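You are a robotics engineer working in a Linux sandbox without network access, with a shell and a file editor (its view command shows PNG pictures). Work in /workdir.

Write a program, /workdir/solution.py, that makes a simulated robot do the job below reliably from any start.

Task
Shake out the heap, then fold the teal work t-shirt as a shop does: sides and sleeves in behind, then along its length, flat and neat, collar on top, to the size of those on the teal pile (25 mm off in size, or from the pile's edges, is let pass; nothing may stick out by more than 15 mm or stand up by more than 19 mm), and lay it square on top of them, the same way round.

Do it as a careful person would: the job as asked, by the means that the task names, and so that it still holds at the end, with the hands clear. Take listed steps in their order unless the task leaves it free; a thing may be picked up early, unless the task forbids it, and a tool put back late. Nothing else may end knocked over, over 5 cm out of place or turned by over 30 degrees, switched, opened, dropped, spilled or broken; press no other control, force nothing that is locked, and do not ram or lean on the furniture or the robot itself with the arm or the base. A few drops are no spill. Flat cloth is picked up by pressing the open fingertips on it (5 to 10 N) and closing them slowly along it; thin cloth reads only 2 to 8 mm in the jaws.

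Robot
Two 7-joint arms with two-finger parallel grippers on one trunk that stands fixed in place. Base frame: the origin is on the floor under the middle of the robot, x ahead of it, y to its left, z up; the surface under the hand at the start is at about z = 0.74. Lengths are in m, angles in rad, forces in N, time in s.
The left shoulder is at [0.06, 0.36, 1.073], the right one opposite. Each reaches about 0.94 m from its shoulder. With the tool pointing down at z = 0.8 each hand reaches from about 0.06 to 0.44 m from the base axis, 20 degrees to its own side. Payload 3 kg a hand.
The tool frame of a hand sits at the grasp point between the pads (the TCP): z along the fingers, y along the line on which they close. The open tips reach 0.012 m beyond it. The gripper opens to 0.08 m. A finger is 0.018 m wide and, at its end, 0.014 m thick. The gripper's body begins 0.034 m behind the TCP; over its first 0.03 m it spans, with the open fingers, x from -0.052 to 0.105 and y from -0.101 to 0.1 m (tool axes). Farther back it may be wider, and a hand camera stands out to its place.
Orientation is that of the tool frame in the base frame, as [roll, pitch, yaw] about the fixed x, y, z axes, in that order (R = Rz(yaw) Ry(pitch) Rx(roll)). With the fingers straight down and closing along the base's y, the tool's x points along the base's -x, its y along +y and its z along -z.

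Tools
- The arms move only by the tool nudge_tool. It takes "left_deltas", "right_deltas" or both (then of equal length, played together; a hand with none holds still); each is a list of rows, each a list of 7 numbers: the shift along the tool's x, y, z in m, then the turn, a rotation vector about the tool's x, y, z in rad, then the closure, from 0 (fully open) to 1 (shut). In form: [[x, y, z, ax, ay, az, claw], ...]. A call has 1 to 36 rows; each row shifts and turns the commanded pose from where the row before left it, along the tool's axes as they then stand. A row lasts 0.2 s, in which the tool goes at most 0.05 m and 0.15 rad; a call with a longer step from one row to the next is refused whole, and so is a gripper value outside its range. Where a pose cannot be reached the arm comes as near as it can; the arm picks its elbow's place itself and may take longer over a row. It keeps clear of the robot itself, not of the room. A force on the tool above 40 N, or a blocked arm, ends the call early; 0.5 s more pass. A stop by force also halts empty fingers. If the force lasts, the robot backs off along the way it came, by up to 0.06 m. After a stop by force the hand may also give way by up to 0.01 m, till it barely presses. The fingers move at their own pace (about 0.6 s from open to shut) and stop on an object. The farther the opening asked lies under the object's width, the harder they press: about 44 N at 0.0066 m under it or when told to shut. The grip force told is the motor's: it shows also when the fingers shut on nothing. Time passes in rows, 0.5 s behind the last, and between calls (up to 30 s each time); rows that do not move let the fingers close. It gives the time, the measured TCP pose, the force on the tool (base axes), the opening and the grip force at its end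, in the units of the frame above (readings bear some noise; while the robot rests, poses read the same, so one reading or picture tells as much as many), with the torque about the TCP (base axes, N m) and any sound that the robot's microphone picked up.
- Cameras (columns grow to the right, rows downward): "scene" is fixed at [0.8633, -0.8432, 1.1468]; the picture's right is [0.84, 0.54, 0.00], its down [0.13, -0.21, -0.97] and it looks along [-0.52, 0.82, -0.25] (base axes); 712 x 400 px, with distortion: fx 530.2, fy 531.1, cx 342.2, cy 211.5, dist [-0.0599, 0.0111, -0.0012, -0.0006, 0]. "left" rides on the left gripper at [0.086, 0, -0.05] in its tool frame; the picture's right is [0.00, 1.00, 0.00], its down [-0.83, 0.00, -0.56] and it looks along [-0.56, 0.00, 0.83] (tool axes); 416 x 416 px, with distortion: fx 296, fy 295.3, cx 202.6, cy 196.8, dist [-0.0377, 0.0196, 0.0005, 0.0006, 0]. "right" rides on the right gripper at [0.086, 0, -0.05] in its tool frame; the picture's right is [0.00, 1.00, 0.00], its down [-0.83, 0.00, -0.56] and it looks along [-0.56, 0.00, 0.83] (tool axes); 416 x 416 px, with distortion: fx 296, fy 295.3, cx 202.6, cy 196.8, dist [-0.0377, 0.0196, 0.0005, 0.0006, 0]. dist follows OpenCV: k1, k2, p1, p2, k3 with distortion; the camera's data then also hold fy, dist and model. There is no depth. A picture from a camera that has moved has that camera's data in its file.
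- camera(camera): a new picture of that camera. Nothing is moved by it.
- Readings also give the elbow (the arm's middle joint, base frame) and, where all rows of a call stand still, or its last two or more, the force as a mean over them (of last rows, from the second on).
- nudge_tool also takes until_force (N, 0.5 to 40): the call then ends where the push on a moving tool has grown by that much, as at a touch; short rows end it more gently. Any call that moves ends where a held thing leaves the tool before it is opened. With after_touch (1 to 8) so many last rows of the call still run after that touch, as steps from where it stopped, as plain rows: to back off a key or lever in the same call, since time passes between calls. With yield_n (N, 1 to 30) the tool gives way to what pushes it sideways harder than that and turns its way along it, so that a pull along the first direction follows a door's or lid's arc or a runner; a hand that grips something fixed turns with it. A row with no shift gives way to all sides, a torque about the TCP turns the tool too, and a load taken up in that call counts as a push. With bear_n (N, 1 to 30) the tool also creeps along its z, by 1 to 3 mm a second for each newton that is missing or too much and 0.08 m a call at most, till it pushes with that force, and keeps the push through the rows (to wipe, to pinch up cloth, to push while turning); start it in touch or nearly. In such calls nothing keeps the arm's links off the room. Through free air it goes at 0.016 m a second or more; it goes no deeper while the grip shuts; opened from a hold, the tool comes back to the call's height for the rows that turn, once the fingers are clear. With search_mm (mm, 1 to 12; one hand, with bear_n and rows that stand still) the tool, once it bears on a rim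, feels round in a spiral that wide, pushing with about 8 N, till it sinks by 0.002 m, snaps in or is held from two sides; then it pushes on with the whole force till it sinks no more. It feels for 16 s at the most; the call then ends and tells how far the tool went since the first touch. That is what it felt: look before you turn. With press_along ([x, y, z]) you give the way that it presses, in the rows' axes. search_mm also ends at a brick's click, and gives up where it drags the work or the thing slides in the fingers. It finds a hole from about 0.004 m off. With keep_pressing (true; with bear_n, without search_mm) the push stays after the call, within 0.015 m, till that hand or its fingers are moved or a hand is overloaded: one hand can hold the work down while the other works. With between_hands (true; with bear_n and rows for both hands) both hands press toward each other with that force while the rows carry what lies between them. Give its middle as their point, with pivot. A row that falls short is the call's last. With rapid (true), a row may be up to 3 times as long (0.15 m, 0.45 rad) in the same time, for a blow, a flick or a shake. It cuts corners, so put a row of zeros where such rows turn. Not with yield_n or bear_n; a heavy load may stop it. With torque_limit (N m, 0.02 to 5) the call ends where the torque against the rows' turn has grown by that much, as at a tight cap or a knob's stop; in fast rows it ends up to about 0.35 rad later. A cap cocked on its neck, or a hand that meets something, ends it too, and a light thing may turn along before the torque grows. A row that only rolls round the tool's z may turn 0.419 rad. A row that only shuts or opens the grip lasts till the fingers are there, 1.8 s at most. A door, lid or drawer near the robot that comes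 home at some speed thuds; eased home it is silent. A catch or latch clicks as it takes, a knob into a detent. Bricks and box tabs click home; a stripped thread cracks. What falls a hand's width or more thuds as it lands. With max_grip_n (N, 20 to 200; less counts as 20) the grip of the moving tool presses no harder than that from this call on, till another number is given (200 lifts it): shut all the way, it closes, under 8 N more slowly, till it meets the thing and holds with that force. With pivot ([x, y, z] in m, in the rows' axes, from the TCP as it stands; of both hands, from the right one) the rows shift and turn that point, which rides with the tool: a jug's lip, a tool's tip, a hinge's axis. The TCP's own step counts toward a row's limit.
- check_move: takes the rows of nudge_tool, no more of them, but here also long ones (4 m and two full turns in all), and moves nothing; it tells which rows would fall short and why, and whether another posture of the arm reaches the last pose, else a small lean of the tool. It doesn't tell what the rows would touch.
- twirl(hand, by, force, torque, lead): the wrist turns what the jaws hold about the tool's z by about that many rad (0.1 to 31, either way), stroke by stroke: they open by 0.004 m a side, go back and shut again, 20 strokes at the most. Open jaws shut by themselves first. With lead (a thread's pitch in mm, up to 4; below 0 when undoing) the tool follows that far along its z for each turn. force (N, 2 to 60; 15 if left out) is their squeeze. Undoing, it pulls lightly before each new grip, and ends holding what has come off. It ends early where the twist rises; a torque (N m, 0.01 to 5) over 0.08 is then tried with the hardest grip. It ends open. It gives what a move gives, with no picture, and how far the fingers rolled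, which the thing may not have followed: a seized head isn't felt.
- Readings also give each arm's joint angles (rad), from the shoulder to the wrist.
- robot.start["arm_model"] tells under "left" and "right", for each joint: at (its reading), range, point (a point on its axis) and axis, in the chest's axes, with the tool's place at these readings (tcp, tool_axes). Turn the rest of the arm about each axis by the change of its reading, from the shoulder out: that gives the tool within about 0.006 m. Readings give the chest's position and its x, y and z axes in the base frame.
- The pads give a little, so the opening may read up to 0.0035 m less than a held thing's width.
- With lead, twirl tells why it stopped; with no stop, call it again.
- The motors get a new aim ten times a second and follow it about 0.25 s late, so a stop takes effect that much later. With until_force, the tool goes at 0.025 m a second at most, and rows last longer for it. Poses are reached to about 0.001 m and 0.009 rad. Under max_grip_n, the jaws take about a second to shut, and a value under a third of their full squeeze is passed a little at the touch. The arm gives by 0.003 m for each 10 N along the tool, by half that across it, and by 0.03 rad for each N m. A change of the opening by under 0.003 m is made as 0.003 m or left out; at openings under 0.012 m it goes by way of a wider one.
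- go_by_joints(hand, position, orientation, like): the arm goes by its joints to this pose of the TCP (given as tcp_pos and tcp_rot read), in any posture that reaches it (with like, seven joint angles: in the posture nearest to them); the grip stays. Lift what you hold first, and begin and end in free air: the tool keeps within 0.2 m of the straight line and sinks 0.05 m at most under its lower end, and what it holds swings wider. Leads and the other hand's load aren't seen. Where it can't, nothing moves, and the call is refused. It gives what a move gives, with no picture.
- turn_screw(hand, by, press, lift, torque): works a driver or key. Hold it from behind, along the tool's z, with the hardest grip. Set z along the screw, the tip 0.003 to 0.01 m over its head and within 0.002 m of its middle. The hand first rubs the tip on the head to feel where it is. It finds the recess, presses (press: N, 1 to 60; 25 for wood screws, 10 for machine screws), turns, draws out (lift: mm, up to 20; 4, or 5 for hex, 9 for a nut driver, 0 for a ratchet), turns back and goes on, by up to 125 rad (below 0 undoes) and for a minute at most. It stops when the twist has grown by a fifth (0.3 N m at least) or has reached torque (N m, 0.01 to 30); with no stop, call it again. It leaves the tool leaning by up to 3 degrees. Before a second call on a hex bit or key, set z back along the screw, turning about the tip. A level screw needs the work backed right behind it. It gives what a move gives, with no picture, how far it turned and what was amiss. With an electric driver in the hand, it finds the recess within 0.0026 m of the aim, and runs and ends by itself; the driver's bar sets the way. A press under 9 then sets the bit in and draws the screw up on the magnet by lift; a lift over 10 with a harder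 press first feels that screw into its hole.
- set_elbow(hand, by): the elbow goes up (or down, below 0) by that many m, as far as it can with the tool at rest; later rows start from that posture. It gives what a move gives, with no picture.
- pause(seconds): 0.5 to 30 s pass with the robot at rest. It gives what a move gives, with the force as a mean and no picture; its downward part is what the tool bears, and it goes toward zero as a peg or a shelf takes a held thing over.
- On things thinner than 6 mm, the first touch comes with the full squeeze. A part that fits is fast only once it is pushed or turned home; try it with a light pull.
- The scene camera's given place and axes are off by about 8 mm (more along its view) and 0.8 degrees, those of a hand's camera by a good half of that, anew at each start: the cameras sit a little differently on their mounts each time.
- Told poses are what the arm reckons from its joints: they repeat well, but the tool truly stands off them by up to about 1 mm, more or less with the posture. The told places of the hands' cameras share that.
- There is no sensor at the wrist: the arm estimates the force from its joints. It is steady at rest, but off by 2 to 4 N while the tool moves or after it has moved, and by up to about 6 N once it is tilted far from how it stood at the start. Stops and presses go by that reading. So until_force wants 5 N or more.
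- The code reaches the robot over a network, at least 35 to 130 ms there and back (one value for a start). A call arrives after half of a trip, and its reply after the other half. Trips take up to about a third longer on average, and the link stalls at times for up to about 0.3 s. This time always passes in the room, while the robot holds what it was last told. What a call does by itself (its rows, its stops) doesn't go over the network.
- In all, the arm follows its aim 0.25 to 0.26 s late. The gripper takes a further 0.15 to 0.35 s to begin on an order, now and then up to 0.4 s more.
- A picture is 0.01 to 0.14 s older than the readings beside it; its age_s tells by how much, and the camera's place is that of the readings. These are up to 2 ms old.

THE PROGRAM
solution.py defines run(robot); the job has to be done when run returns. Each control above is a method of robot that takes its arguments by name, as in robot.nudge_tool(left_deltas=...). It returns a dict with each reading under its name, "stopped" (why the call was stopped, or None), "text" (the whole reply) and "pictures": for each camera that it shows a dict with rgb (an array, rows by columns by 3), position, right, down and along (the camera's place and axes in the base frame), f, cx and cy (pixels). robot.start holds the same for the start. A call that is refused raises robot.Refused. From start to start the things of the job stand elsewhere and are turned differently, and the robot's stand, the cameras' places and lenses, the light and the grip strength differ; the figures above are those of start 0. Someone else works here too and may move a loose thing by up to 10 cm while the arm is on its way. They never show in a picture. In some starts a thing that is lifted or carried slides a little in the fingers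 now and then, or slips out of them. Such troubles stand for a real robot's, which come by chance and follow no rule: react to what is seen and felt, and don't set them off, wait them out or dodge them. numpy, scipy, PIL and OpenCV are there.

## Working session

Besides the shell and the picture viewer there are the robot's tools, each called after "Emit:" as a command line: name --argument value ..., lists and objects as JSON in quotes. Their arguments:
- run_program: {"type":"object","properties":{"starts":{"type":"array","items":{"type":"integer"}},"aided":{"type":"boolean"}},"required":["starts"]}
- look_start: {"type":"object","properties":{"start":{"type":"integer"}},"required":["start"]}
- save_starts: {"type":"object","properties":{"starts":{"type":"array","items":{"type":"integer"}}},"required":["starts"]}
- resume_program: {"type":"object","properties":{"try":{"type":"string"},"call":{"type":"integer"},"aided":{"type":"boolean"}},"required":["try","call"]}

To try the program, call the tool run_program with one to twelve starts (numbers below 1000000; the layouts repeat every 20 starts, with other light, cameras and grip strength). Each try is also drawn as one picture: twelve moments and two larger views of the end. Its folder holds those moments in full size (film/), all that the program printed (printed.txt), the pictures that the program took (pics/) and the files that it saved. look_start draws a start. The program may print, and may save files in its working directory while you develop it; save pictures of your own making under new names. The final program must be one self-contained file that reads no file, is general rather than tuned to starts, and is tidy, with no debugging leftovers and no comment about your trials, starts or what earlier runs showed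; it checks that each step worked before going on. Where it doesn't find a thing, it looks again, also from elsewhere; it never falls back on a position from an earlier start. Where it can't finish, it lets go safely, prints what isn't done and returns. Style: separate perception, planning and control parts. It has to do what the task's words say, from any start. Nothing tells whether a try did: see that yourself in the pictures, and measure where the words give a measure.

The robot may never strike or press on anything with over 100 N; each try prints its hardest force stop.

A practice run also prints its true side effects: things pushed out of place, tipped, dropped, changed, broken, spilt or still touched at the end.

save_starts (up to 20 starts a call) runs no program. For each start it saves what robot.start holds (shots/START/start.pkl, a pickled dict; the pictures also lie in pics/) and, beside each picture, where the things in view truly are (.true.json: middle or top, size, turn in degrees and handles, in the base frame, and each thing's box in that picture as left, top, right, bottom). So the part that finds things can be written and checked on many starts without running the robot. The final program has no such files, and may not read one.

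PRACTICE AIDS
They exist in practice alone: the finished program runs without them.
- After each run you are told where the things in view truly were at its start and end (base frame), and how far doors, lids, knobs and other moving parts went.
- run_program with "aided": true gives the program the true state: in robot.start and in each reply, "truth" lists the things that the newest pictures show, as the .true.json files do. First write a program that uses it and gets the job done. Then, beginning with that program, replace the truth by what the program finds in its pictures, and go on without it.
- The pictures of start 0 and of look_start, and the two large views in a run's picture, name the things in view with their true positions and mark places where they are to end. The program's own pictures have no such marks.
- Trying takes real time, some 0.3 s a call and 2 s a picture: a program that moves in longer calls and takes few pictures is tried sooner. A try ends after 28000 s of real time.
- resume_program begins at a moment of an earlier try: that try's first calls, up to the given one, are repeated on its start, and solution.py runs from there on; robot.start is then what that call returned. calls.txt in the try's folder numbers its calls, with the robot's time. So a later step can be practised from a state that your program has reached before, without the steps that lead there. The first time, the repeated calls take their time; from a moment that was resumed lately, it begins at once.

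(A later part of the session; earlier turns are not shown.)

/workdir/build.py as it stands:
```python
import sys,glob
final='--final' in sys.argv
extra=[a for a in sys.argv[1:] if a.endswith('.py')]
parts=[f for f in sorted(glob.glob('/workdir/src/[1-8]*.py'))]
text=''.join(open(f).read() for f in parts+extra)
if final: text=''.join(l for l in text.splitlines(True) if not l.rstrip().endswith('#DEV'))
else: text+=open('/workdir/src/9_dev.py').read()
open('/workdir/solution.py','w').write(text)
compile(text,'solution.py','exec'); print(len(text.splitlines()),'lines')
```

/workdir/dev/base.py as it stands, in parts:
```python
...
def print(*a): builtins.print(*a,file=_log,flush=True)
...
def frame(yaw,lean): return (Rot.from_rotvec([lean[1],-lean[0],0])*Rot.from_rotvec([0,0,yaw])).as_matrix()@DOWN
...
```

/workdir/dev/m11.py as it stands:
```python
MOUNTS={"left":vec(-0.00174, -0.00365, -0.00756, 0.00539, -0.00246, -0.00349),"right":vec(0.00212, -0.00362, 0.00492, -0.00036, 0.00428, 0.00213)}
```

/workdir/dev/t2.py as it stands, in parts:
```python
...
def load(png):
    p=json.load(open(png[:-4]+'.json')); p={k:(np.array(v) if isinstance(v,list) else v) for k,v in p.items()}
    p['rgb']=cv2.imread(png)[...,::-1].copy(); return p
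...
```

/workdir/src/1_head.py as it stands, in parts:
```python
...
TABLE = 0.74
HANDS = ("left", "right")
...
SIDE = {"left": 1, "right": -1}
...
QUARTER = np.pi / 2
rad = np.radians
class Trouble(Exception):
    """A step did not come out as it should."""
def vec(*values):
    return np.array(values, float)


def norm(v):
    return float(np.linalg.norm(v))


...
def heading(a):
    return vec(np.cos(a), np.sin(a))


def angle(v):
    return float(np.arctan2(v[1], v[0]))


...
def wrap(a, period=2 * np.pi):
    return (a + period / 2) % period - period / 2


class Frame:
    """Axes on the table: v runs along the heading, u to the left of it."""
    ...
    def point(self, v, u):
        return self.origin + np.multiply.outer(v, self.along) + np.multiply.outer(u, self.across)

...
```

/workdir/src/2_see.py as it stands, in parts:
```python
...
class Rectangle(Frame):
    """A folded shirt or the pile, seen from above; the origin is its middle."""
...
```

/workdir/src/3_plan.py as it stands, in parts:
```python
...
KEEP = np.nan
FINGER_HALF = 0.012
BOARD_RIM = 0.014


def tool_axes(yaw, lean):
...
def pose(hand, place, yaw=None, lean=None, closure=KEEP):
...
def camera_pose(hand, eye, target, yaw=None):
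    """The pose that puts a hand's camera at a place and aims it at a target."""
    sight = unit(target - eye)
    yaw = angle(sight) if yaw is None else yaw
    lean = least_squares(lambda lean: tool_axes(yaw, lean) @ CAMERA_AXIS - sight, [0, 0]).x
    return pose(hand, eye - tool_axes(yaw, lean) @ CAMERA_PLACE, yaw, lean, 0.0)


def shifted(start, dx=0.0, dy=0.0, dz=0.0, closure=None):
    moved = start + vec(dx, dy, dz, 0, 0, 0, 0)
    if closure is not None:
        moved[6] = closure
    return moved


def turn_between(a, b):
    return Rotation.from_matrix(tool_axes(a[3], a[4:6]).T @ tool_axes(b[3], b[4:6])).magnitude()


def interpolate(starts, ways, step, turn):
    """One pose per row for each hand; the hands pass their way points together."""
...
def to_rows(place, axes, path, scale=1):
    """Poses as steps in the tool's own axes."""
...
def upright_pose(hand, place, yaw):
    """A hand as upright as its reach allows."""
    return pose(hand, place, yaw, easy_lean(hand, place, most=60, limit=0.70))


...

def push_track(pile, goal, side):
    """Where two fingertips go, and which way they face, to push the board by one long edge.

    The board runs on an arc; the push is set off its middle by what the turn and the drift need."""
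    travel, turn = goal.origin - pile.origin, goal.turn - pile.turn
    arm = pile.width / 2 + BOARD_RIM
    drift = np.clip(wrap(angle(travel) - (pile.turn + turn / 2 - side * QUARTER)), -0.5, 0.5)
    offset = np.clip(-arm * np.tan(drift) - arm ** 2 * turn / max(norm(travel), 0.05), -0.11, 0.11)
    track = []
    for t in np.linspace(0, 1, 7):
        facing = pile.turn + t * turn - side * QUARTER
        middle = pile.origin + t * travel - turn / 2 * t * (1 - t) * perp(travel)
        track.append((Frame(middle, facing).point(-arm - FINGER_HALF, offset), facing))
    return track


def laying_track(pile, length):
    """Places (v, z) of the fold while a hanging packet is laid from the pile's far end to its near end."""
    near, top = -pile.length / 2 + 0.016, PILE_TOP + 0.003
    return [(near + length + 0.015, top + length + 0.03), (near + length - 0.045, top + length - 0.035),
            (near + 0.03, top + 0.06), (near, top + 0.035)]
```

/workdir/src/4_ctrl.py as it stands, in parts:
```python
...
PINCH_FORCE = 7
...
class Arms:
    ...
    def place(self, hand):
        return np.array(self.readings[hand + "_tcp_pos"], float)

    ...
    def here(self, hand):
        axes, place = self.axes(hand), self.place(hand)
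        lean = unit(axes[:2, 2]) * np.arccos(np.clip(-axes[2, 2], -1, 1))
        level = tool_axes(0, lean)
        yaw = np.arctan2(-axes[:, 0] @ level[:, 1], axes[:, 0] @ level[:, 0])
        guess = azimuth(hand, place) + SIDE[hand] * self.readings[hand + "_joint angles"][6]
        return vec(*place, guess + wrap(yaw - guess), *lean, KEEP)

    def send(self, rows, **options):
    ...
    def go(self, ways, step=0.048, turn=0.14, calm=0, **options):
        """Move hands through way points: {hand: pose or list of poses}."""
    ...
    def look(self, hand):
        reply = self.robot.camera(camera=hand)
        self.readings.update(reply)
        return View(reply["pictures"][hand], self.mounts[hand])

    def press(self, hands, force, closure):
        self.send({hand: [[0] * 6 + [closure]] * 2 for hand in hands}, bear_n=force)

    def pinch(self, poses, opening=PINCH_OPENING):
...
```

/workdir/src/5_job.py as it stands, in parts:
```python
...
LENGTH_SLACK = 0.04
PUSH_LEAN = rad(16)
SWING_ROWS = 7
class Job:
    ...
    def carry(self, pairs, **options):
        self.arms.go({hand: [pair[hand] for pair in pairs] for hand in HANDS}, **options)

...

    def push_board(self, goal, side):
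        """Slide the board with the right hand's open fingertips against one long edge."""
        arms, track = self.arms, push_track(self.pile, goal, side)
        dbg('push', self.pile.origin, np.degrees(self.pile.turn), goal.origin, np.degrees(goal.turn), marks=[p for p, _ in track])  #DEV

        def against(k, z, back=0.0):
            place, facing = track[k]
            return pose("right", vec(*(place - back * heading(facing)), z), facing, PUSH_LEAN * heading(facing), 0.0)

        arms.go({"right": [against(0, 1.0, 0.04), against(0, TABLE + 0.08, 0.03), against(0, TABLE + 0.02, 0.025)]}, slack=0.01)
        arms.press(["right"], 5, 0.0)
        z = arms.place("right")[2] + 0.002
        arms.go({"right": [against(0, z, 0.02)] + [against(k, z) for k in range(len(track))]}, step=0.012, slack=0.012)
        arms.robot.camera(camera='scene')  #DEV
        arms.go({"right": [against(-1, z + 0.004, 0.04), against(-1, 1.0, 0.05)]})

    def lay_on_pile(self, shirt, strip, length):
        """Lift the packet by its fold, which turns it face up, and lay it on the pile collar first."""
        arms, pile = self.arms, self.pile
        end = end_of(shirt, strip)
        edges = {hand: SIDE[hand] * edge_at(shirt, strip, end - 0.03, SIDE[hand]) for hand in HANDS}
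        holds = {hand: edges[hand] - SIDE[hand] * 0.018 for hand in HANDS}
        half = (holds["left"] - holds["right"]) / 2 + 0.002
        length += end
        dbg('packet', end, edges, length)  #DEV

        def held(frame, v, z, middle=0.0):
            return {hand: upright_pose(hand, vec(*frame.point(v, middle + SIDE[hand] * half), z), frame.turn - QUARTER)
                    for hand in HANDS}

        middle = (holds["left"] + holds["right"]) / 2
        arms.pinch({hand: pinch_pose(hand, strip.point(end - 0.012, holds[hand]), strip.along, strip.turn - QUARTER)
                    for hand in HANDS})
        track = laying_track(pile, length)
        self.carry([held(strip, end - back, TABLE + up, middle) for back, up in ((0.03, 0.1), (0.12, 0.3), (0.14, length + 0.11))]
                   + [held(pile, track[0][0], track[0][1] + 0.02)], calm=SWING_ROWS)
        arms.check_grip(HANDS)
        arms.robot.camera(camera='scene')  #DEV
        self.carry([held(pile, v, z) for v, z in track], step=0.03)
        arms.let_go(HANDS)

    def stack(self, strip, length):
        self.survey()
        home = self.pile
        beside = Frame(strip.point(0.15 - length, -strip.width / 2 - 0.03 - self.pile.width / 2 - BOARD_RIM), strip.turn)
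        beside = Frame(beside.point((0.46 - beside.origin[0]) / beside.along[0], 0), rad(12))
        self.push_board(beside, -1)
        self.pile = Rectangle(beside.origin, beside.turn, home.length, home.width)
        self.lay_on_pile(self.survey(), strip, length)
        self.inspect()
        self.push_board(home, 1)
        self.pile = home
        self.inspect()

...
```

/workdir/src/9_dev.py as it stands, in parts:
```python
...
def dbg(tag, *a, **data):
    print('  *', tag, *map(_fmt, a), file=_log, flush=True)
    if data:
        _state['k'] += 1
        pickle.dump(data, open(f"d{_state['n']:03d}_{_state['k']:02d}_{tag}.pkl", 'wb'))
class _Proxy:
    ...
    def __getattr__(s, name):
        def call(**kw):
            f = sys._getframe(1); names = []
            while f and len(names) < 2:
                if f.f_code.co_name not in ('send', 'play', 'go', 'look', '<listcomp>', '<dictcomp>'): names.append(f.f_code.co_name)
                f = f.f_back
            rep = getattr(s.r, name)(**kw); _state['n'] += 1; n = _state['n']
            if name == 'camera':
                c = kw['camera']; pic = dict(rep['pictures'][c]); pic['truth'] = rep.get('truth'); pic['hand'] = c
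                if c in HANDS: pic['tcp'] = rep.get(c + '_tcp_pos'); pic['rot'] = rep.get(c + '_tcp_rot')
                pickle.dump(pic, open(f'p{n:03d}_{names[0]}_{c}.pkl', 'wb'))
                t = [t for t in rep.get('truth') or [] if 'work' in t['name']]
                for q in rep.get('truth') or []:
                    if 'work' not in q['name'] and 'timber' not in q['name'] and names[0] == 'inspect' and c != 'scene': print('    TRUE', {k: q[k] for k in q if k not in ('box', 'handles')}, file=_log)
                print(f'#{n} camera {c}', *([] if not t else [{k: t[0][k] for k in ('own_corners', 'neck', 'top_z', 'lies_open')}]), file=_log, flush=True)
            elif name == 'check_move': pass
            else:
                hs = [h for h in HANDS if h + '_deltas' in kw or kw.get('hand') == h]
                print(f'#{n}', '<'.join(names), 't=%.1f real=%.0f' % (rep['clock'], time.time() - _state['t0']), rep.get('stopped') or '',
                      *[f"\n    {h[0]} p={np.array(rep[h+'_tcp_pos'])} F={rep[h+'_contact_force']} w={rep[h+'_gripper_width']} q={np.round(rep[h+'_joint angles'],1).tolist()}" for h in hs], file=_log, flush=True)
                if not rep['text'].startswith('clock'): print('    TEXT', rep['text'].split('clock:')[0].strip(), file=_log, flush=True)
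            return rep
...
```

```bash
cd /workdir; cat dev/q.py dev/sc.py dev/sv.py dev/lg.sh dev/t2.py dev/ik.py; grep -h -A3 "push\|drag" runs/004_start*/log.txt | cut -c1-330 | head -80
```

```text
# q.py DIR file-globs... : top views
exec(open('/workdir/dev/t2.py').read())
exec(open('/workdir/dev/m11.py').read())
d=sys.argv[1]; ims=[];lab=[]
m=pk(d+'/d*_mounts.pkl'); m=m[0]['mounts'] if m else MOUNTS
for g in sys.argv[2:]:
    for f in sorted(glob.glob(d+'/p'+g+'*.pkl')):
        p=pickle.load(open(f,'rb'))
        ims.append(top(View(p,m[p['hand']]),eval(os.environ.get("B","(.18,1.0,-.58,.3)")),res=float(os.environ.get("R",.0018)))); lab.append(os.path.basename(f)[:-4])
show(ims,int(os.environ.get("C",2)),labels=lab)
# sc.py DIR x0 x1 y0 y1 zoom cols globs: crops of raw pictures
exec(open('/workdir/dev/t2.py').read())
d=sys.argv[1]; x0,x1,y0,y1=map(int,sys.argv[2:6]); z=float(sys.argv[6]); cols=int(sys.argv[7]); ims=[];lab=[]
for g in sys.argv[8:]:
    for f in sorted(glob.glob(d+'/p'+g+'*.pkl')):
        p=pickle.load(open(f,'rb')); ims.append(cv2.resize(np.asarray(p['rgb'])[y0:y1,x0:x1],None,fx=z,fy=z,interpolation=cv2.INTER_CUBIC)); lab.append(f.split('start')[-1][:-4])
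show(ims,cols,labels=lab)
# sv.py RUN TAG INDEX [cols] [starts..]: k-th look of that tag of each start, with marks
exec(open('/workdir/dev/t2.py').read())
def view_of(d,f):
    p=pickle.load(open(f,'rb')); m=pk(d+'/d*_mounts.pkl')
    return View(p,m[0]['mounts'][p['hand']] if m else np.zeros(6))
if __name__=='__main__':
    n=int(sys.argv[1]); tag=sys.argv[2]; k=int(sys.argv[3]); cols=int(sys.argv[4]) if len(sys.argv)>4 else 4
    ims=[];lab=[]
    for d in runs(n):
        if sys.argv[5:] and sid(d) not in sys.argv[5:]: continue
        fs=sorted(glob.glob(d+f'/p*_{tag}*.pkl'))
        if k>=len(fs) or not fs: continue
        f=fs[k]; c=int(os.path.basename(f)[1:4])
        lines=[];marks=[]
        for g in pk(d+f'/d{c:03d}_*')+pk(d+f'/d{c+1:03d}_*'):
            lines+=[g[x] for x in ('fit',) if x in g]; marks+=list(g.get('marks',[]))
        ims.append(top(view_of(d,f),(.18,1.0,-.58,.3),res=.0027,lines=lines,marks=marks)); lab.append(sid(d))
    show(ims,cols,labels=lab)
grep -v "^    [lr] " $1/log.txt | grep -v "camera right\|pinch<\|\* shirt" | sed "s/'own_corners': //; s/survey<run//" | cut -c1-${2:-230}
import json,glob,os,sys,pickle
for _f in sorted(glob.glob('/workdir/src/[1-8]*.py')): exec(compile(open(_f).read(),_f,'exec'))
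np.set_printoptions(precision=3,suppress=True,linewidth=200)
def dbg(*a,**k): pass
def load(png):
    p=json.load(open(png[:-4]+'.json')); p={k:(np.array(v) if isinstance(v,list) else v) for k,v in p.items()}
    p['rgb']=cv2.imread(png)[...,::-1].copy(); return p
def show(ims,cols=4,out='/workdir/dev/v.png',labels=None,h=None):
    if h: ims=[cv2.resize(i,(int(i.shape[1]*h/i.shape[0]),h),interpolation=cv2.INTER_AREA if h<i.shape[0] else cv2.INTER_CUBIC) for i in ims]
    H=max(i.shape[0] for i in ims);W=max(i.shape[1] for i in ims); cols=min(cols,len(ims))
    M=np.zeros((H*((len(ims)+cols-1)//cols),W*cols,3),np.uint8)
    for k,i in enumerate(ims):
        if i.ndim==2: i=np.dstack([i]*3)
        M[k//cols*H:k//cols*H+i.shape[0],k%cols*W:k%cols*W+i.shape[1]]=i
        if labels: cv2.putText(M,str(labels[k]),(k%cols*W+4,k//cols*H+i.shape[0]-6),0,.5,(255,255,0),1,cv2.LINE_AA)
    cv2.imwrite(out,M[...,::-1])
def pk(pat): return [pickle.load(open(f,'rb')) for f in sorted(glob.glob(pat))]
def top(pic,box=(.2,1.0,-.6,.3),res=.002,z=.745,lines=[],marks=[],grid=True):
    v=pic if isinstance(pic,View) else View(pic); x0,x1,y0,y1=box
    X,Y=np.meshgrid(np.arange(x0,x1,res),np.arange(y0,y1,res),indexing='ij')
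    uv=v.project(np.dstack([X,Y,0*X+z])).astype(np.float32)
    im=cv2.remap(v.rgb,uv[...,0],uv[...,1],cv2.INTER_CUBIC)
    px=lambda P:np.round((np.asarray(P)[...,1::-1]-[y0,x0])/res*8).astype(np.int32)
    if grid:
        for x in np.arange(np.ceil(x0*10)/10,x1-res,.1):
            r=int(round((x-x0)/res)); im[r:r+1,::8]=255; cv2.putText(im,'%.1f'%x,(0,r),0,.35,(255,255,0))
        for y in np.arange(np.ceil(y0*10)/10,y1-res,.1):
            c=int(round((y-y0)/res)); im[::8,c:c+1]=255; cv2.putText(im,'%.1f'%y,(c,10),0,.35,(255,255,0))
    for k,l in enumerate(lines): cv2.polylines(im,[px(l)],True,[(255,0,0),(255,255,0),(255,0,255)][k%3],1,cv2.LINE_AA,3)
    for m in marks: cv2.circle(im,tuple(map(int,px(m))),32,(255,0,255),2,cv2.LINE_AA,3)
    return im
def runs(n): return sorted(glob.glob(f'/workdir/runs/{n:03d}_*'),key=lambda d:int(d.split('start')[-1]))
def sid(d): return d.split('start')[-1]
exec(open('/workdir/dev/t2.py').read())
_S=pickle.load(open(sorted(glob.glob('/workdir/shots/*/start.pkl'))[0],'rb')); AM=_S['arm_model']; CH=vec(0,0,1.073)
def fk(hand,q,pts=False):
    m=AM[hand]; R=np.eye(3); t=np.zeros(3); P=[];A=[]
    for k in range(7):
        p=R@np.array(m['point'][k])+t; a=R@unit(m['axis'][k]); P.append(p+CH); A.append(a)
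        r=Rotation.from_rotvec(a*(q[k]-m['at'][k])).as_matrix(); R=r@R; t=r@(t-p)+p
    return R@np.array(m['tcp'])+t+CH, R@np.array(m['tool_axes']).T, np.array(P), np.array(A)
def ik(hand,p,q):
    q=np.array(q,float); lo,hi=np.array(AM[hand]['range']).T; G=tool_axes(p[3],p[4:6])
    for it in range(60):
        x,R,P,A=fk(hand,q); e=np.r_[p[:3]-x,0.3*Rotation.from_matrix(G@R.T).as_rotvec()]
        if norm(e)<2e-4: break
        J=np.c_[np.cross(A,x-P),0.3*A].T; free=np.ones(7)
        for _ in range(2):
            Jf=J*free; dq=Jf.T@np.linalg.solve(Jf@Jf.T+1e-4*np.eye(6),e); free=free*((q+dq>lo)&(q+dq<hi))
        q=np.clip(q+dq*min(1,0.3/max(norm(dq),1e-9)),lo,hi)
    return q,norm(e)
def follow(hand,way,q=None,show=True):
    q=np.array(AM[hand]['at']) if q is None else q; x,R,_,_=fk(hand,q)
    lean=unit(R[:2,2])*np.arccos(np.clip(-R[2,2],-1,1)); lv=tool_axes(0,lean); yaw=np.arctan2(-R[:,0]@lv[:,1],R[:,0]@lv[:,0]); g=azimuth(hand,x)+SIDE[hand]*q[6]
    now=vec(*x,g+wrap(yaw-g),*lean,0); out=[]
    for w in way:
        worst=0
        for p in interpolate({hand:now},{hand:[w]},.05,.15)[hand]: q,e=ik(hand,p,q); worst=max(worst,e)
        now=np.nan_to_num(w); out.append((q,worst))
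        if show: print(hand,w[:3],'yaw %4.0f lean %3.0f'%(np.degrees(w[3]),np.degrees(norm(w[4:6]))),np.round(q,2),'err %.3f'%worst)
    return outgrep: runs/004_start*/log.txt: No such file or directory
```

```bash
cd /workdir; python3 - <<'E'
import re
p='src/4_ctrl.py'; s=open(p).read()
s=s.replace('''    def press(self, hands, force, closure):
        self.send({hand: [[0] * 6 + [closure]] * 2 for hand in hands}, bear_n=force)
''','''    def press(self, hands, force, closure, rows=2):
        self.send({hand: [[0] * 6 + [closure]] * rows for hand in hands}, bear_n=force)

    def touch_down(self, hand):
        """Feel for the surface just under the fingertips; returns the hand's height there."""
        for _ in range(4):
            self.press([hand], PINCH_FORCE, self.closure[hand], 6)
            if self.readings[hand + "_contact_force"][2] > 0.7 * PINCH_FORCE:
                return self.place(hand)[2]
        raise Trouble(f"the {hand} hand does not find the table")
''')
open(p,'w').write(s)
p='src/5_job.py'; s=open(p).read()
s=s.replace('PUSH_LEAN = rad(16)','PUSH_LEAN = rad(9)')
s=s.replace('''against(0, TABLE + 0.02, 0.025)]}, slack=0.01)
        arms.press(["right"], 5, 0.0)
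        z = arms.place("right")[2] + 0.002
        arms.go({"right": [against(0, z, 0.02)] + [against(k, z) for k in range(len(track))]}, step=0.012, slack=0.012)
        arms.robot.camera(camera='scene')  #DEV
''','''against(0, TABLE + 0.018, 0.025)]}, slack=0.01)
        z = arms.touch_down("right") + 0.0015
        arms.go({"right": [against(0, z, 0.025), against(0, z)]}, step=0.01)
        for k in range(1, len(track), 2):
            arms.go({"right": [against(k, z), against(k + 1, z)]}, step=0.012, slack=0.012)
            arms.look('right')  #DEV
            if arms.place("right")[2] > z + 0.003:
                raise Trouble("the fingers ride up on the board")
        arms.robot.camera(camera='scene')  #DEV
''')
open(p,'w').write(s)
p='src/9_dev.py'; s=open(p).read()
s=s.replace("names[0] == 'inspect' and c != 'scene'","names[0] in ('inspect', 'push_board') and c != 'scene'")
open(p,'w').write(s)
E
cat > dev/x8.py <<'E'
def run(robot):
    job = Job(robot); job.arms.mounts = MOUNTS
    try:
        job.stack(Rectangle((0.867, -0.017), rad(13.918), 0.667, 0.245), 0.677)
    except Trouble as trouble:
        print("Not done:", trouble)
E
python3 build.py dev/m11.py dev/x8.py; tail -c 100 dev/m11.py | od -c | tail -3
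```

```text
1006 lines
0000120       0   .   0   0   4   2   8   ,       0   .   0   0   2   1
0000140   3   )   }  \n
0000144
```

Emit:
resume_program --try "021_start11" --call 98 --aided true

```text
start 11: the program ran to its end; ended at 284 s after 23 calls; force stops 0; side effects: tee board was pushed out of place; work tee is still touched; picture: runs/022_start11/film.png
truly, at the start (base frame, m): teal work t-shirt middle [0.519, -0.235, 0.781], its own corners (two of the hem, then the upper outer ends) [[0.424, -0.248, 0.749], [0.527, -0.213, 0.741], [0.433, -0.342, 0.748], [0.444, -0.171, 0.741]], the middle of its top edge [0.625, -0.269, 0.744], 12% lying open; folded teal t-shirt middle [0.489, -0.74, 0.778], turned -83.0 degrees; folded teal t-shirt middle [0.494, -0.74, 0.758], turned -86.0 degrees; laundry board middle [0.49, -0.745, 0.744], turned -84.0 degrees
truly, at the end (base frame, m): teal work t-shirt middle [0.456, -0.436, 0.81], its own corners (two of the hem, then the upper outer ends) [[0.52, -0.289, 0.796], [0.557, -0.484, 0.794], [0.584, -0.453, 0.801], [0.524, -0.401, 0.79]], the middle of its top edge [0.637, -0.4, 0.757], 27% lying open; folded teal t-shirt middle [0.442, -0.433, 0.778], turned -77.0 degrees; folded teal t-shirt middle [0.446, -0.435, 0.758], turned -80.0 degrees; laundry board middle [0.443, -0.438, 0.744], turned -78.0 degrees
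Not done: the left hand did not get to its place
```

```bash
cd /workdir; cat runs/022_start11/log.txt | cut -c1-300
```

```text
#1 survey<stack t=242.6 real=130  
    l p=[0.471 0.011 1.35 ] F=[-0.4, 0.5, 1.5] w=0.0796 q=[0.4, 0.2, 0.2, 1.1, 0.3, 2.0, 0.7] 
    r p=[ 0.47  -0.422  1.348] F=[0.5, 0.2, 1.4] w=0.0796 q=[-0.5, -0.2, 0.3, 1.5, -0.0, 2.1, -0.2]
#2 camera left {'own_corners': [[0.436, -0.049, 0.791], [0.477, -0.21, 0.775], [0.371, -0.231, 0.758], [0.394, -0.124, 0.763]], 'neck': [0.247, -0.17, 0.712], 'top_z': 0.808, 'lies_open': 0.24}
#3 camera right {'own_corners': [[0.436, -0.049, 0.791], [0.477, -0.21, 0.775], [0.371, -0.231, 0.758], [0.394, -0.124, 0.763]], 'neck': [0.247, -0.17, 0.712], 'top_z': 0.808, 'lies_open': 0.24}
  * shirt [ 0.485 -0.737] 0.109 0.078
  * push [ 0.485 -0.737] 6.242 [ 0.46  -0.434] 12.000
#4 push_board<stack t=247.7 real=136  
    r p=[ 0.503 -0.93   0.76 ] F=[2.4, -1.2, -0.9] w=0.0796 q=[-1.0, 1.0, 0.1, 1.2, 0.0, 1.0, -2.6]
#5 press<touch_down t=249.4 real=138  
    r p=[ 0.503 -0.929  0.754] F=[2.3, 0.5, 6.1] w=0.0796 q=[-1.0, 1.1, 0.1, 1.2, 0.0, 1.0, -2.6]
#6 push_board<stack t=250.8 real=139  
    r p=[ 0.499 -0.904  0.754] F=[2.8, -5.3, 3.7] w=0.0796 q=[-1.0, 1.0, 0.1, 1.4, 0.0, 0.9, -2.6]
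#7 push_board<stack t=253.4 real=144  
    r p=[ 0.5   -0.8    0.754] F=[1.6, -2.7, -0.2] w=0.0796 q=[-0.9, 0.8, 0.1, 1.8, 0.0, 0.7, -2.6]
    TRUE {'name': 'folded teal t-shirt', 'centre': [0.48, -0.629, 0.758], 'size': [0.286, 0.372, 0.02], 'yaw': -83.0, 'tilt': 0, 'foot_top_z': [0.745, 0.771]}
    TRUE {'name': 'laundry board', 'centre': [0.477, -0.636, 0.744], 'size': [0.31, 0.37, 0.009], 'yaw': -82.0, 'tilt': 0, 'foot_top_z': [0.74, 0.749]}
    TRUE {'name': 'folded teal t-shirt', 'centre': [0.476, -0.63, 0.778], 'size': [0.286, 0.372, 0.02], 'yaw': -81.0, 'tilt': 0, 'foot_top_z': [0.769, 0.788]}
#8 camera right {'own_corners': [[0.436, -0.049, 0.791], [0.477, -0.21, 0.775], [0.371, -0.231, 0.758], [0.394, -0.124, 0.763]], 'neck': [0.247, -0.17, 0.712], 'top_z': 0.808, 'lies_open': 0.24}
#9 push_board<stack t=256.1 real=150  
    r p=[ 0.498 -0.699  0.755] F=[3.1, -2.3, -1.9] w=0.0796 q=[-0.8, 0.6, 0.1, 2.1, 0.0, 0.6, -2.5]
    TRUE {'name': 'folded teal t-shirt', 'centre': [0.465, -0.531, 0.758], 'size': [0.286, 0.372, 0.02], 'yaw': -81.0, 'tilt': 0, 'foot_top_z': [0.745, 0.771]}
    TRUE {'name': 'laundry board', 'centre': [0.461, -0.536, 0.744], 'size': [0.31, 0.37, 0.009], 'yaw': -80.0, 'tilt': 0, 'foot_top_z': [0.74, 0.749]}
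    TRUE {'name': 'folded teal t-shirt', 'centre': [0.46, -0.531, 0.778], 'size': [0.286, 0.372, 0.02], 'yaw': -79.0, 'tilt': 0, 'foot_top_z': [0.769, 0.788]}
#10 camera right {'own_corners': [[0.436, -0.049, 0.791], [0.477, -0.21, 0.775], [0.371, -0.231, 0.758], [0.394, -0.124, 0.763]], 'neck': [0.247, -0.17, 0.712], 'top_z': 0.808, 'lies_open': 0.24}
#11 push_board<stack t=259.1 real=156  
    r p=[ 0.49  -0.597  0.755] F=[3.6, -3.2, -0.2] w=0.0796 q=[-0.7, 0.5, 0.2, 2.3, 0.1, 0.4, -2.4]
    TRUE {'name': 'folded teal t-shirt', 'centre': [0.446, -0.435, 0.758], 'size': [0.286, 0.372, 0.02], 'yaw': -80.0, 'tilt': 0, 'foot_top_z': [0.745, 0.771]}
    TRUE {'name': 'laundry board', 'centre': [0.443, -0.438, 0.744], 'size': [0.31, 0.37, 0.009], 'yaw': -78.0, 'tilt': 0, 'foot_top_z': [0.74, 0.749]}
    TRUE {'name': 'folded teal t-shirt', 'centre': [0.442, -0.433, 0.778], 'size': [0.286, 0.372, 0.02], 'yaw': -77.0, 'tilt': 0, 'foot_top_z': [0.769, 0.788]}
#12 camera right {'own_corners': [[0.436, -0.049, 0.791], [0.477, -0.21, 0.775], [0.371, -0.231, 0.758], [0.394, -0.124, 0.763]], 'neck': [0.247, -0.17, 0.712], 'top_z': 0.808, 'lies_open': 0.24}
#13 camera scene {'own_corners': [[0.436, -0.049, 0.791], [0.477, -0.21, 0.775], [0.371, -0.231, 0.758], [0.394, -0.124, 0.763]], 'neck': [0.247, -0.17, 0.712], 'top_z': 0.808, 'lies_open': 0.24}
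#14 push_board<stack t=261.3 real=160  
    r p=[ 0.501 -0.646  1.   ] F=[1.4, 0.7, 0.3] w=0.0796 q=[-0.8, 0.1, 0.2, 2.1, 0.1, 1.0, -2.4]
#15 survey<stack t=264.7 real=163  
    l p=[0.471 0.011 1.35 ] F=[0.4, 0.6, 0.6] w=0.0796 q=[0.4, 0.1, 0.2, 1.2, 0.3, 2.0, 0.7] 
    r p=[ 0.469 -0.421  1.348] F=[0.3, 0.0, 0.4] w=0.0796 q=[-0.7, -0.2, 0.5, 1.5, -0.0, 2.1, -0.2]
#16 camera left {'own_corners': [[0.436, -0.049, 0.791], [0.477, -0.21, 0.775], [0.371, -0.231, 0.758], [0.394, -0.124, 0.763]], 'neck': [0.247, -0.17, 0.712], 'top_z': 0.808, 'lies_open': 0.24}
#17 camera right {'own_corners': [[0.436, -0.049, 0.791], [0.477, -0.21, 0.775], [0.371, -0.231, 0.758], [0.394, -0.124, 0.763]], 'neck': [0.247, -0.17, 0.712], 'top_z': 0.808, 'lies_open': 0.24}
  * shirt [ 0.436 -0.438] 0.244 0.078
  * packet -0.307 {left: 0.127, right: -0.117} 0.370
#18 pinch<lay_on_pile t=268.8 real=173  
    l p=[0.533 0.01  0.763] F=[0.1, -0.3, 2.0] w=0.0498 q=[0.5, 0.6, 0.1, 2.0, -0.2, 0.5, -0.6] 
    r p=[ 0.578 -0.189  0.762] F=[0.8, -0.6, 1.6] w=0.0496 q=[-0.1, 0.6, 0.3, 2.2, -0.5, 0.4, 2.0]
#19 press<pinch t=269.8 real=182  
    l p=[0.532 0.01  0.762] F=[0.9, 1.4, 6.1] w=0.0496 q=[0.5, 0.6, 0.1, 2.0, -0.2, 0.5, -0.6] 
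    r p=[ 0.579 -0.188  0.76 ] F=[0.0, -0.6, 5.1] w=0.0499 q=[-0.1, 0.6, 0.3, 2.2, -0.5, 0.4, 2.0]
#20 pinch<lay_on_pile t=271.6 real=200  
    l p=[0.532 0.009 0.763] F=[1.2, 0.1, 6.7] w=0.0066 q=[0.5, 0.6, 0.1, 2.0, -0.2, 0.5, -0.6] 
    r p=[ 0.579 -0.188  0.76 ] F=[0.3, 0.4, 5.7] w=0.0078 q=[-0.1, 0.6, 0.3, 2.2, -0.5, 0.4, 2.0]
#21 carry<lay_on_pile t=277.4 real=263  
    l p=[ 0.628 -0.281  1.204] F=[0.0, 1.7, 0.3] w=0.005 q=[0.7, 0.7, 0.3, 1.0, -0.2, 0.8, -0.4] 
    r p=[ 0.678 -0.484  1.206] F=[-0.5, 0.6, 0.4] w=0.0075 q=[-0.3, 0.2, 0.1, 1.4, -0.0, 1.5, 1.1]
#22 camera scene {'own_corners': [[0.625, -0.269, 0.887], [0.656, -0.475, 0.914], [0.666, -0.437, 0.933], [0.627, -0.364, 0.958]], 'neck': [0.68, -0.372, 0.846], 'top_z': 1.213, 'lies_open': 0.07}
#23 carry<lay_on_pile t=283.6 real=346  
    l p=[ 0.317 -0.359  0.881] F=[1.5, 0.0, 0.2] w=0.0046 q=[0.9, 0.9, 0.5, 1.2, -0.5, 1.0, 0.1] 
    r p=[ 0.355 -0.567  0.868] F=[1.2, 0.1, 0.3] w=0.0076 q=[0.5, -0.3, -1.3, 2.8, -0.6, 0.5, 1.2]
  * SHORT left 0.087 [ 0.254 -0.374  0.823 -1.326  0.    -0.     1.   ]
```

View /workdir/runs/022_start11/film.png

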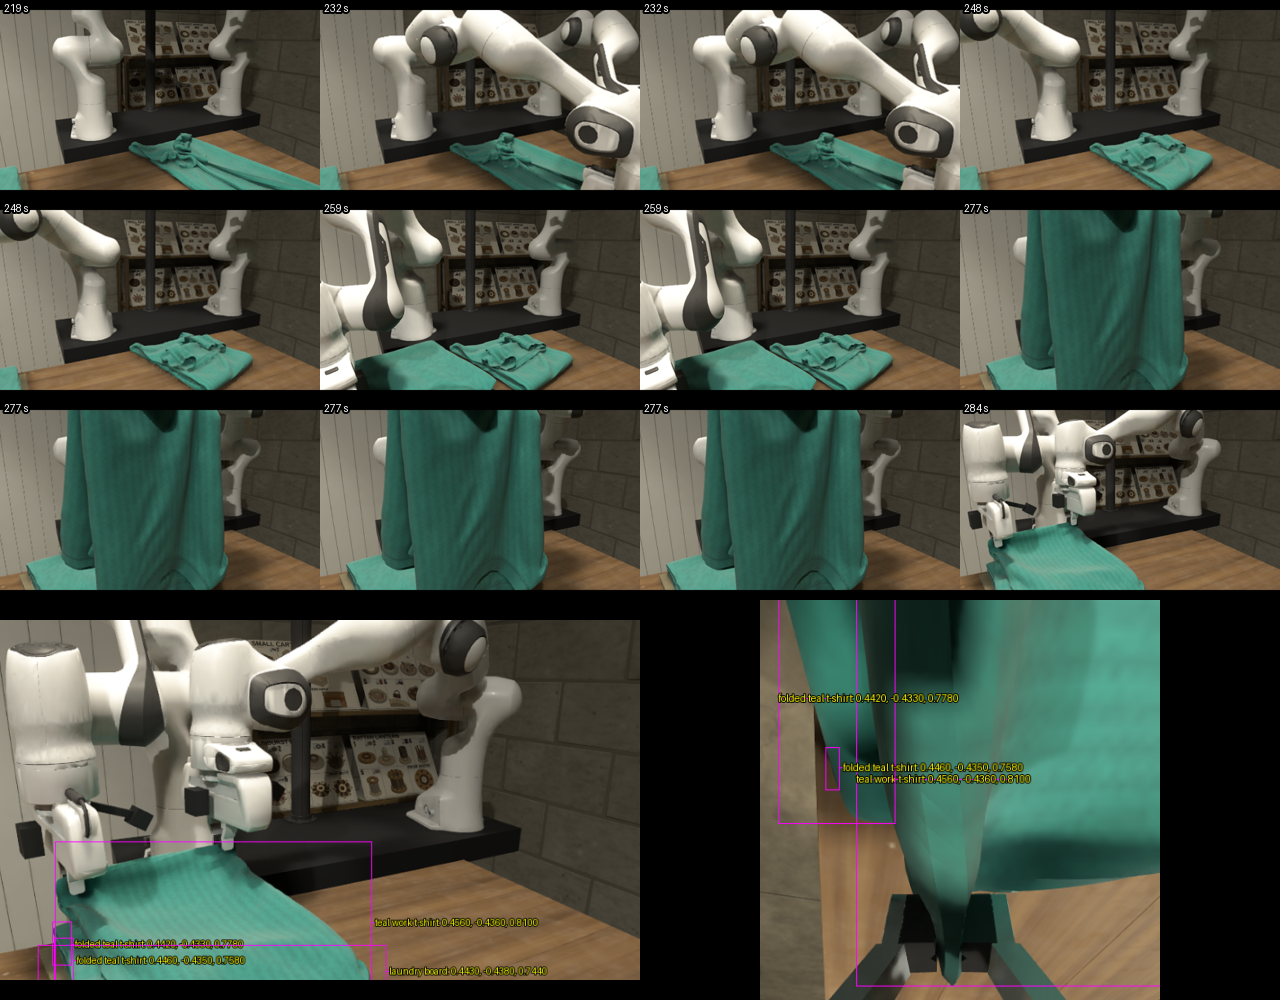

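```bash
cd /workdir; cat > dev/k1.py <<'E'
def long_rows(arms, hand, way):
    place, axes, rows = arms.place(hand), arms.axes(hand), []
    now = shifted(arms.here(hand), closure=0)
    for w in way:
        n = int(np.ceil(max(turn_between(now, w), abs(now[3]-w[3])) / 1.0)) or 1
    return rows
def run(robot):
    job = Job(robot); arms = job.arms
    strip = Frame((0.867, -0.017), rad(13.9)); length = 0.37; end = -0.307; half = 0.12
    def held(frame, v, z):
        return {hand: shifted(upright_pose(hand, vec(*frame.point(v, SIDE[hand] * half), z), frame.turn - QUARTER), closure=0) for hand in HANDS}
    arms.go({"left": camera_pose("left", vec(0.40, 0.02, 1.42), vec(0.64, -0.08, TABLE), 0),
             "right": camera_pose("right", vec(0.40, -0.42, 1.42), vec(0.62, -0.44, TABLE), 0)})
    job.carry([held(strip, end, 0.9), held(strip, end - 0.14, 1.2)])
    for x, y, t in [(0.436, -0.438, 14), (0.48, -0.43, 14), (0.52, -0.42, 14), (0.56, -0.41, 14), (0.5, -0.47, 0), (0.54, -0.47, 0), (0.5, -0.42, 25), (0.54, -0.42, 25), (0.5, -0.3, 10), (0.54, -0.3, 10)]:
        pile = Rectangle((x, y), rad(t), 0.355, 0.282)
        pairs = [held(pile, v, z) for v, z in laying_track(pile, length)]
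        starts = {h: shifted(arms.here(h), closure=0) for h in HANDS}
        paths = interpolate(starts, {h: [p[h] for p in pairs] for h in HANDS}, 0.05, 0.3)
        rep = robot.check_move(**{h + '_deltas': to_rows(arms.place(h), arms.axes(h), paths[h], 9) for h in HANDS})
        dbg('check', x, y, t, len(paths['left']), rep['text'])
        dbg('   ', paths['left'][-1], paths['right'][-1])
E
python3 build.py dev/k1.py
```

```text
1021 lines
```

Emit:
run_program --starts '[11]' --aided true

```text
start 11: the program ran to its end; ended at 9 s after 12 calls; force stops 0; side effects: none; picture: runs/023_start11/film.png
truly, at the start (base frame, m): teal work t-shirt middle [0.519, -0.235, 0.781], its own corners (two of the hem, then the upper outer ends) [[0.424, -0.248, 0.749], [0.527, -0.213, 0.741], [0.433, -0.342, 0.748], [0.444, -0.171, 0.741]], the middle of its top edge [0.625, -0.269, 0.744], 12% lying open; folded teal t-shirt middle [0.489, -0.74, 0.778], turned -83.0 degrees; folded teal t-shirt middle [0.494, -0.74, 0.758], turned -86.0 degrees; laundry board middle [0.49, -0.745, 0.744], turned -84.0 degrees
truly, at the end (base frame, m): teal work t-shirt middle [0.519, -0.235, 0.781], its own corners (two of the hem, then the upper outer ends) [[0.424, -0.248, 0.749], [0.527, -0.213, 0.741], [0.433, -0.342, 0.748], [0.444, -0.171, 0.741]], the middle of its top edge [0.625, -0.269, 0.744], 12% lying open
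```

```bash
cd /workdir; cat runs/023_start11/log.txt | cut -c1-900
```

```text
#1 run<run t=2.7 real=5  
    l p=[0.47  0.011 1.35 ] F=[-0.2, -0.4, 1.3] w=0.08 q=[0.5, 0.1, 0.1, 1.2, 0.3, 2.0, 0.7] 
    r p=[ 0.468 -0.422  1.349] F=[1.2, -1.2, -1.3] w=0.08 q=[-0.3, -0.2, 0.2, 1.5, -0.1, 2.1, -0.2]
#2 carry<run t=7.7 real=10  
    l p=[ 0.404 -0.008  1.2  ] F=[-0.4, -0.5, 0.2] w=0.08 q=[0.5, -0.2, 0.3, 1.9, 0.1, 1.4, -0.6] 
    r p=[ 0.463 -0.241  1.199] F=[1.6, -1.3, 1.0] w=0.08 q=[-0.2, -0.5, 0.4, 2.2, 0.2, 1.4, 1.5]
  * check 0.436 -0.438 14 19 left hand would fall short: row 18 (row 18: the arm would meet the other arm; short by 0.034 m and 0.035 rad; another posture of the arm reaches the last pose)
  *     [ 0.25  -0.361  0.823 -1.326  0.     0.     0.   ] [ 0.308 -0.594  0.823 -1.326  0.     0.     0.   ]
  * check 0.480 -0.430 14 20 every row is in reach
  *     [ 0.294 -0.353  0.823 -1.326  0.     0.     0.   ] [ 0.352 -0.586  0.823 -1.326  0.     0.     0.   ]
  * check 0.520 -0.420 14 20 every row is in reach
  *     [ 0.334 -0.343  0.823 -1.326  0.     0.     0.   ] [ 0.392 -0.576  0.823 -1.326  0.     0.     0.   ]
  * check 0.560 -0.410 14 21 every row is in reach
  *     [ 0.374 -0.333  0.823 -1.326  0.     0.     0.   ] [ 0.432 -0.566  0.823 -1.326  0.     0.     0.   ]
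  * check 0.500 -0.470 0 22 left hand would fall short: row 9, 10 (row 9: the arm is stretched; short by 0.013 m and 0.017 rad; another posture of the arm reaches the last pose)
  *     [ 0.339 -0.35   0.823 -1.571  0.     0.     0.   ] [ 0.339 -0.59   0.823 -1.571  0.     0.     0.   ]
  * check 0.540 -0.470 0 22 left hand would fall short: row 9, 10 (row 9: the arm is stretched; short by 0.047 m and 0.105 rad; another posture of the arm reaches the last pose)
  *     [ 0.379 -0.35   0.823 -1.571  0.     0.     0.   ] [ 0.379 -0.59   0.823 -1.571  0.     0.     0.   ]
  * check 0.500 -0.420 25 19 every row is in reach
  *     [ 0.303 -0.379  0.823 -1.134  0.     0.     0.   ] [ 0.404 -0.597  0.823 -1.134  0.     0.     0.   ]
  * check 0.540 -0.420 25 20 every row is in reach
  *     [ 0.343 -0.379  0.823 -1.134  0.012 -0.033  0.   ] [ 0.444 -0.597  0.823 -1.134  0.     0.     0.   ]
  * check 0.500 -0.300 10 19 every row is in reach
  *     [ 0.32  -0.21   0.823 -1.396  0.     0.     0.   ] [ 0.362 -0.446  0.823 -1.396  0.     0.     0.   ]
  * check 0.540 -0.300 10 20 every row is in reach
  *     [ 0.36  -0.21   0.823 -1.396  0.     0.     0.   ] [ 0.402 -0.446  0.823 -1.396  0.     0.     0.   ]
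```

```bash
cd /workdir; python3 - <<'E'
import json,glob
for k in range(20):
    fs=sorted(glob.glob(f'shots/{k}/pics/*.true.json'))
    seen={}
    for f in fs:
        t=json.load(open(f)); t=t if isinstance(t,list) else t.get('things',t)
        for q in t:
            if 'board' in q['name'] or 'folded' in q['name']: seen[(q['name'],q['centre'][2])]=(q['centre'],round((q['yaw']+180)%180-90,0))
    print(k,[v for _,v in sorted(seen.items())])
E
cat runs/004_start*/printed.txt | grep -i -B1 -A1 "board" | cut -c1-700 | head -40
```

```text
0 [([0.506, -0.751, 0.758], -7.0), ([0.501, -0.737, 0.778], -4.0), ([0.501, -0.743, 0.744], -5.0)]
1 [([0.534, -0.75, 0.758], 2.0), ([0.529, -0.747, 0.778], 5.0), ([0.53, -0.752, 0.744], 4.0)]
2 []
3 [([0.509, -0.694, 0.758], -15.0), ([0.507, -0.689, 0.778], -13.0), ([0.506, -0.694, 0.744], -14.0)]
4 [([0.519, -0.67, 0.758], -5.0), ([0.513, -0.659, 0.778], -2.0), ([0.513, -0.665, 0.744], -3.0)]
5 [([0.508, -0.656, 0.758], 11.0), ([0.504, -0.653, 0.778], 14.0), ([0.505, -0.659, 0.744], 12.0)]
6 [([0.512, -0.706, 0.758], 8.0), ([0.507, -0.707, 0.778], 10.0), ([0.508, -0.713, 0.744], 9.0)]
7 [([0.481, -0.676, 0.758], -1.0), ([0.475, -0.669, 0.778], 2.0), ([0.475, -0.675, 0.744], 0.0)]
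8 [([0.491, -0.651, 0.778], -1.0), ([0.491, -0.656, 0.744], -2.0)]
9 [([0.511, -0.749, 0.758], 3.0), ([0.506, -0.747, 0.778], 5.0), ([0.506, -0.753, 0.744], 4.0)]
10 [([0.483, -0.688, 0.758], -1.0), ([0.477, -0.681, 0.778], 1.0), ([0.477, -0.686, 0.744], 0.0)]
11 [([0.494, -0.74, 0.758], 4.0), ([0.489, -0.74, 0.778], 7.0), ([0.49, -0.745, 0.744], 6.0)]
12 [([0.523, -0.676, 0.778], -1.0)]
13 [([0.533, -0.689, 0.758], -4.0), ([0.528, -0.678, 0.778], -2.0), ([0.527, -0.684, 0.744], -3.0)]
14 [([0.513, -0.712, 0.758], -19.0), ([0.513, -0.711, 0.778], -17.0), ([0.511, -0.717, 0.744], -18.0)]
15 [([0.48, -0.728, 0.758], -2.0), ([0.474, -0.72, 0.778], 1.0), ([0.474, -0.726, 0.744], -1.0)]
16 []
17 []
18 [([0.474, -0.708, 0.758], 0.0), ([0.469, -0.703, 0.778], 3.0), ([0.47, -0.708, 0.744], 1.0)]
19 [([0.497, -0.726, 0.758], -7.0), ([0.493, -0.711, 0.778], -5.0), ([0.493, -0.717, 0.744], -6.0)]
```

```bash
cd /workdir; python3 - <<'E'
p='src/3_plan.py'; s=open(p).read()
a=s.index('def push_track('); b=s.index('def laying_track(')
s=s[:a]+'''def push_tracks(pile, goal, side):
    """Two strokes that push the board by one long edge; each lists the fingertips' frames.

    The board only runs square to the pushed edge, so it is steered along two arcs,
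    each pushed off its middle by what the bend needs."""
    travel = goal.origin - pile.origin
    first, last, length = pile.turn - side * QUARTER, goal.turn - side * QUARTER, norm(travel) / 2
    between = first + wrap(2 * angle(travel) - (first + last) / 2 - first)
    between = np.clip(between, max(first, last) - SHARPEST_BEND * length, min(first, last) + SHARPEST_BEND * length)
    start, tracks = pile.origin, []
    for a, b in ((first, between), (between, last)):
        bend = (b - a) / length
        offset = -np.clip(0.024 * bend * (1 + 0.08 * bend ** 2), -0.11, 0.11)
        middles = [Frame(start + t * length * heading(a + t * (b - a) / 2), a + t * (b - a)) for t in np.linspace(0, 1, 5)]
        tracks.append([Frame(m.point(-pile.width / 2 - BOARD_RIM - FINGER_HALF, offset), m.turn) for m in middles])
        start = middles[-1].origin
    return tracks


'''+s[b:]
s=s.replace("BOARD_RIM = 0.014\n","BOARD_RIM = 0.014\nSHARPEST_BEND = 3.0\n").replace("FINGER_HALF = 0.012","FINGER_HALF = 0.009")
open(p,'w').write(s)
p='src/5_job.py'; s=open(p).read()
a=s.index('    def push_board('); b=s.index('    def lay_on_pile(')
s=s[:a]+'''    def push_board(self, goal, side):
        """Slide the board with the right hand's open fingertips against one long edge."""
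        arms, tracks = self.arms, push_tracks(self.pile, goal, side)
        dbg('push', self.pile.origin, np.degrees(self.pile.turn), goal.origin, np.degrees(goal.turn), [np.degrees(t[-1].turn) for t in tracks])  #DEV

        def against(frame, z, back=0.0):
            return pose("right", vec(*frame.point(-back, 0), z), frame.turn, PUSH_LEAN * frame.along, 0.0)

        start, end = tracks[0][0], tracks[-1][-1]
        arms.go({"right": [against(start, 1.0, 0.03), against(start, TABLE + 0.1, 0.03), against(start, TABLE + 0.018, 0.02)]}, slack=0.01)
        z = arms.touch_down("right") + 0.002
        for track in tracks:
            arms.go({"right": [against(track[0], z, 0.02)]}, step=0.03)
            arms.go({"right": [against(frame, z) for frame in track] + [against(track[-1], z, 0.02)]}, step=0.012, slack=0.012)
            arms.look('right')  #DEV
            if arms.place("right")[2] > z + 0.003:
                raise Trouble("the fingers ride up on the board")
        arms.robot.camera(camera='scene')  #DEV
        arms.go({"right": [against(end, z + 0.01, 0.03), against(end, 1.0, 0.03)]})

'''+s[b:]
s=s.replace("frame.point(v, middle + SIDE[hand] * half), z), frame.turn - QUARTER)\n                    for hand in HANDS}","frame.point(v, middle + SIDE[hand] * half), z),\n                                       frame.turn - SIDE[hand] * QUARTER) for hand in HANDS}")
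s=s.replace("strip.along, strip.turn - QUARTER)\n                    for hand in HANDS})","strip.along,\n                                     strip.turn - SIDE[hand] * QUARTER) for hand in HANDS})")
s=s.replace('''        beside = Frame(strip.point(0.15 - length, -strip.width / 2 - 0.03 - self.pile.width / 2 - BOARD_RIM), strip.turn)
        beside = Frame(beside.point((0.46 - beside.origin[0]) / beside.along[0], 0), rad(12))
''','''        beside = Frame((0.5, -0.45), rad(7))
''')
open(p,'w').write(s)
import pickle,numpy as np
S=pickle.load(open('shots/0/start.pkl','rb'))
for h in ('left','right'): print(np.round(S['arm_model'][h]['range'],2).tolist())
E
python3 build.py dev/m11.py dev/x8.py
```

```text
[[-2.86, 2.86], [-1.73, 1.73], [-2.86, 2.86], [0.1, 3.04], [-2.86, 2.86], [-0.58, 3.12], [-3.65, 2.08]]
[[-2.86, 2.86], [-1.73, 1.73], [-2.86, 2.86], [0.1, 3.04], [-2.86, 2.86], [-0.58, 3.12], [-3.65, 2.08]]
1009 lines
```

Emit:
resume_program --try "021_start11" --call 98 --aided true

```text
start 11: the program ran to its end; ended at 290 s after 22 calls; force stops 0; side effects: tee board was pushed out of place; work tee is still touched; picture: runs/024_start11/film.png
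truly, at the start (base frame, m): teal work t-shirt middle [0.519, -0.235, 0.781], its own corners (two of the hem, then the upper outer ends) [[0.424, -0.248, 0.749], [0.527, -0.213, 0.741], [0.433, -0.342, 0.748], [0.444, -0.171, 0.741]], the middle of its top edge [0.625, -0.269, 0.744], 12% lying open; folded teal t-shirt middle [0.489, -0.74, 0.778], turned -83.0 degrees; folded teal t-shirt middle [0.494, -0.74, 0.758], turned -86.0 degrees; laundry board middle [0.49, -0.745, 0.744], turned -84.0 degrees
truly, at the end (base frame, m): teal work t-shirt middle [0.517, -0.433, 0.806], its own corners (two of the hem, then the upper outer ends) [[0.583, -0.284, 0.77], [0.613, -0.51, 0.791], [0.626, -0.481, 0.81], [0.615, -0.327, 0.793]], the middle of its top edge [0.701, -0.436, 0.771], 30% lying open; folded teal t-shirt middle [0.503, -0.443, 0.778], turned -82.0 degrees; folded teal t-shirt middle [0.507, -0.442, 0.758], turned -84.0 degrees; laundry board middle [0.503, -0.448, 0.744], turned -83.0 degrees
Not done: the left hand did not get to its place
```

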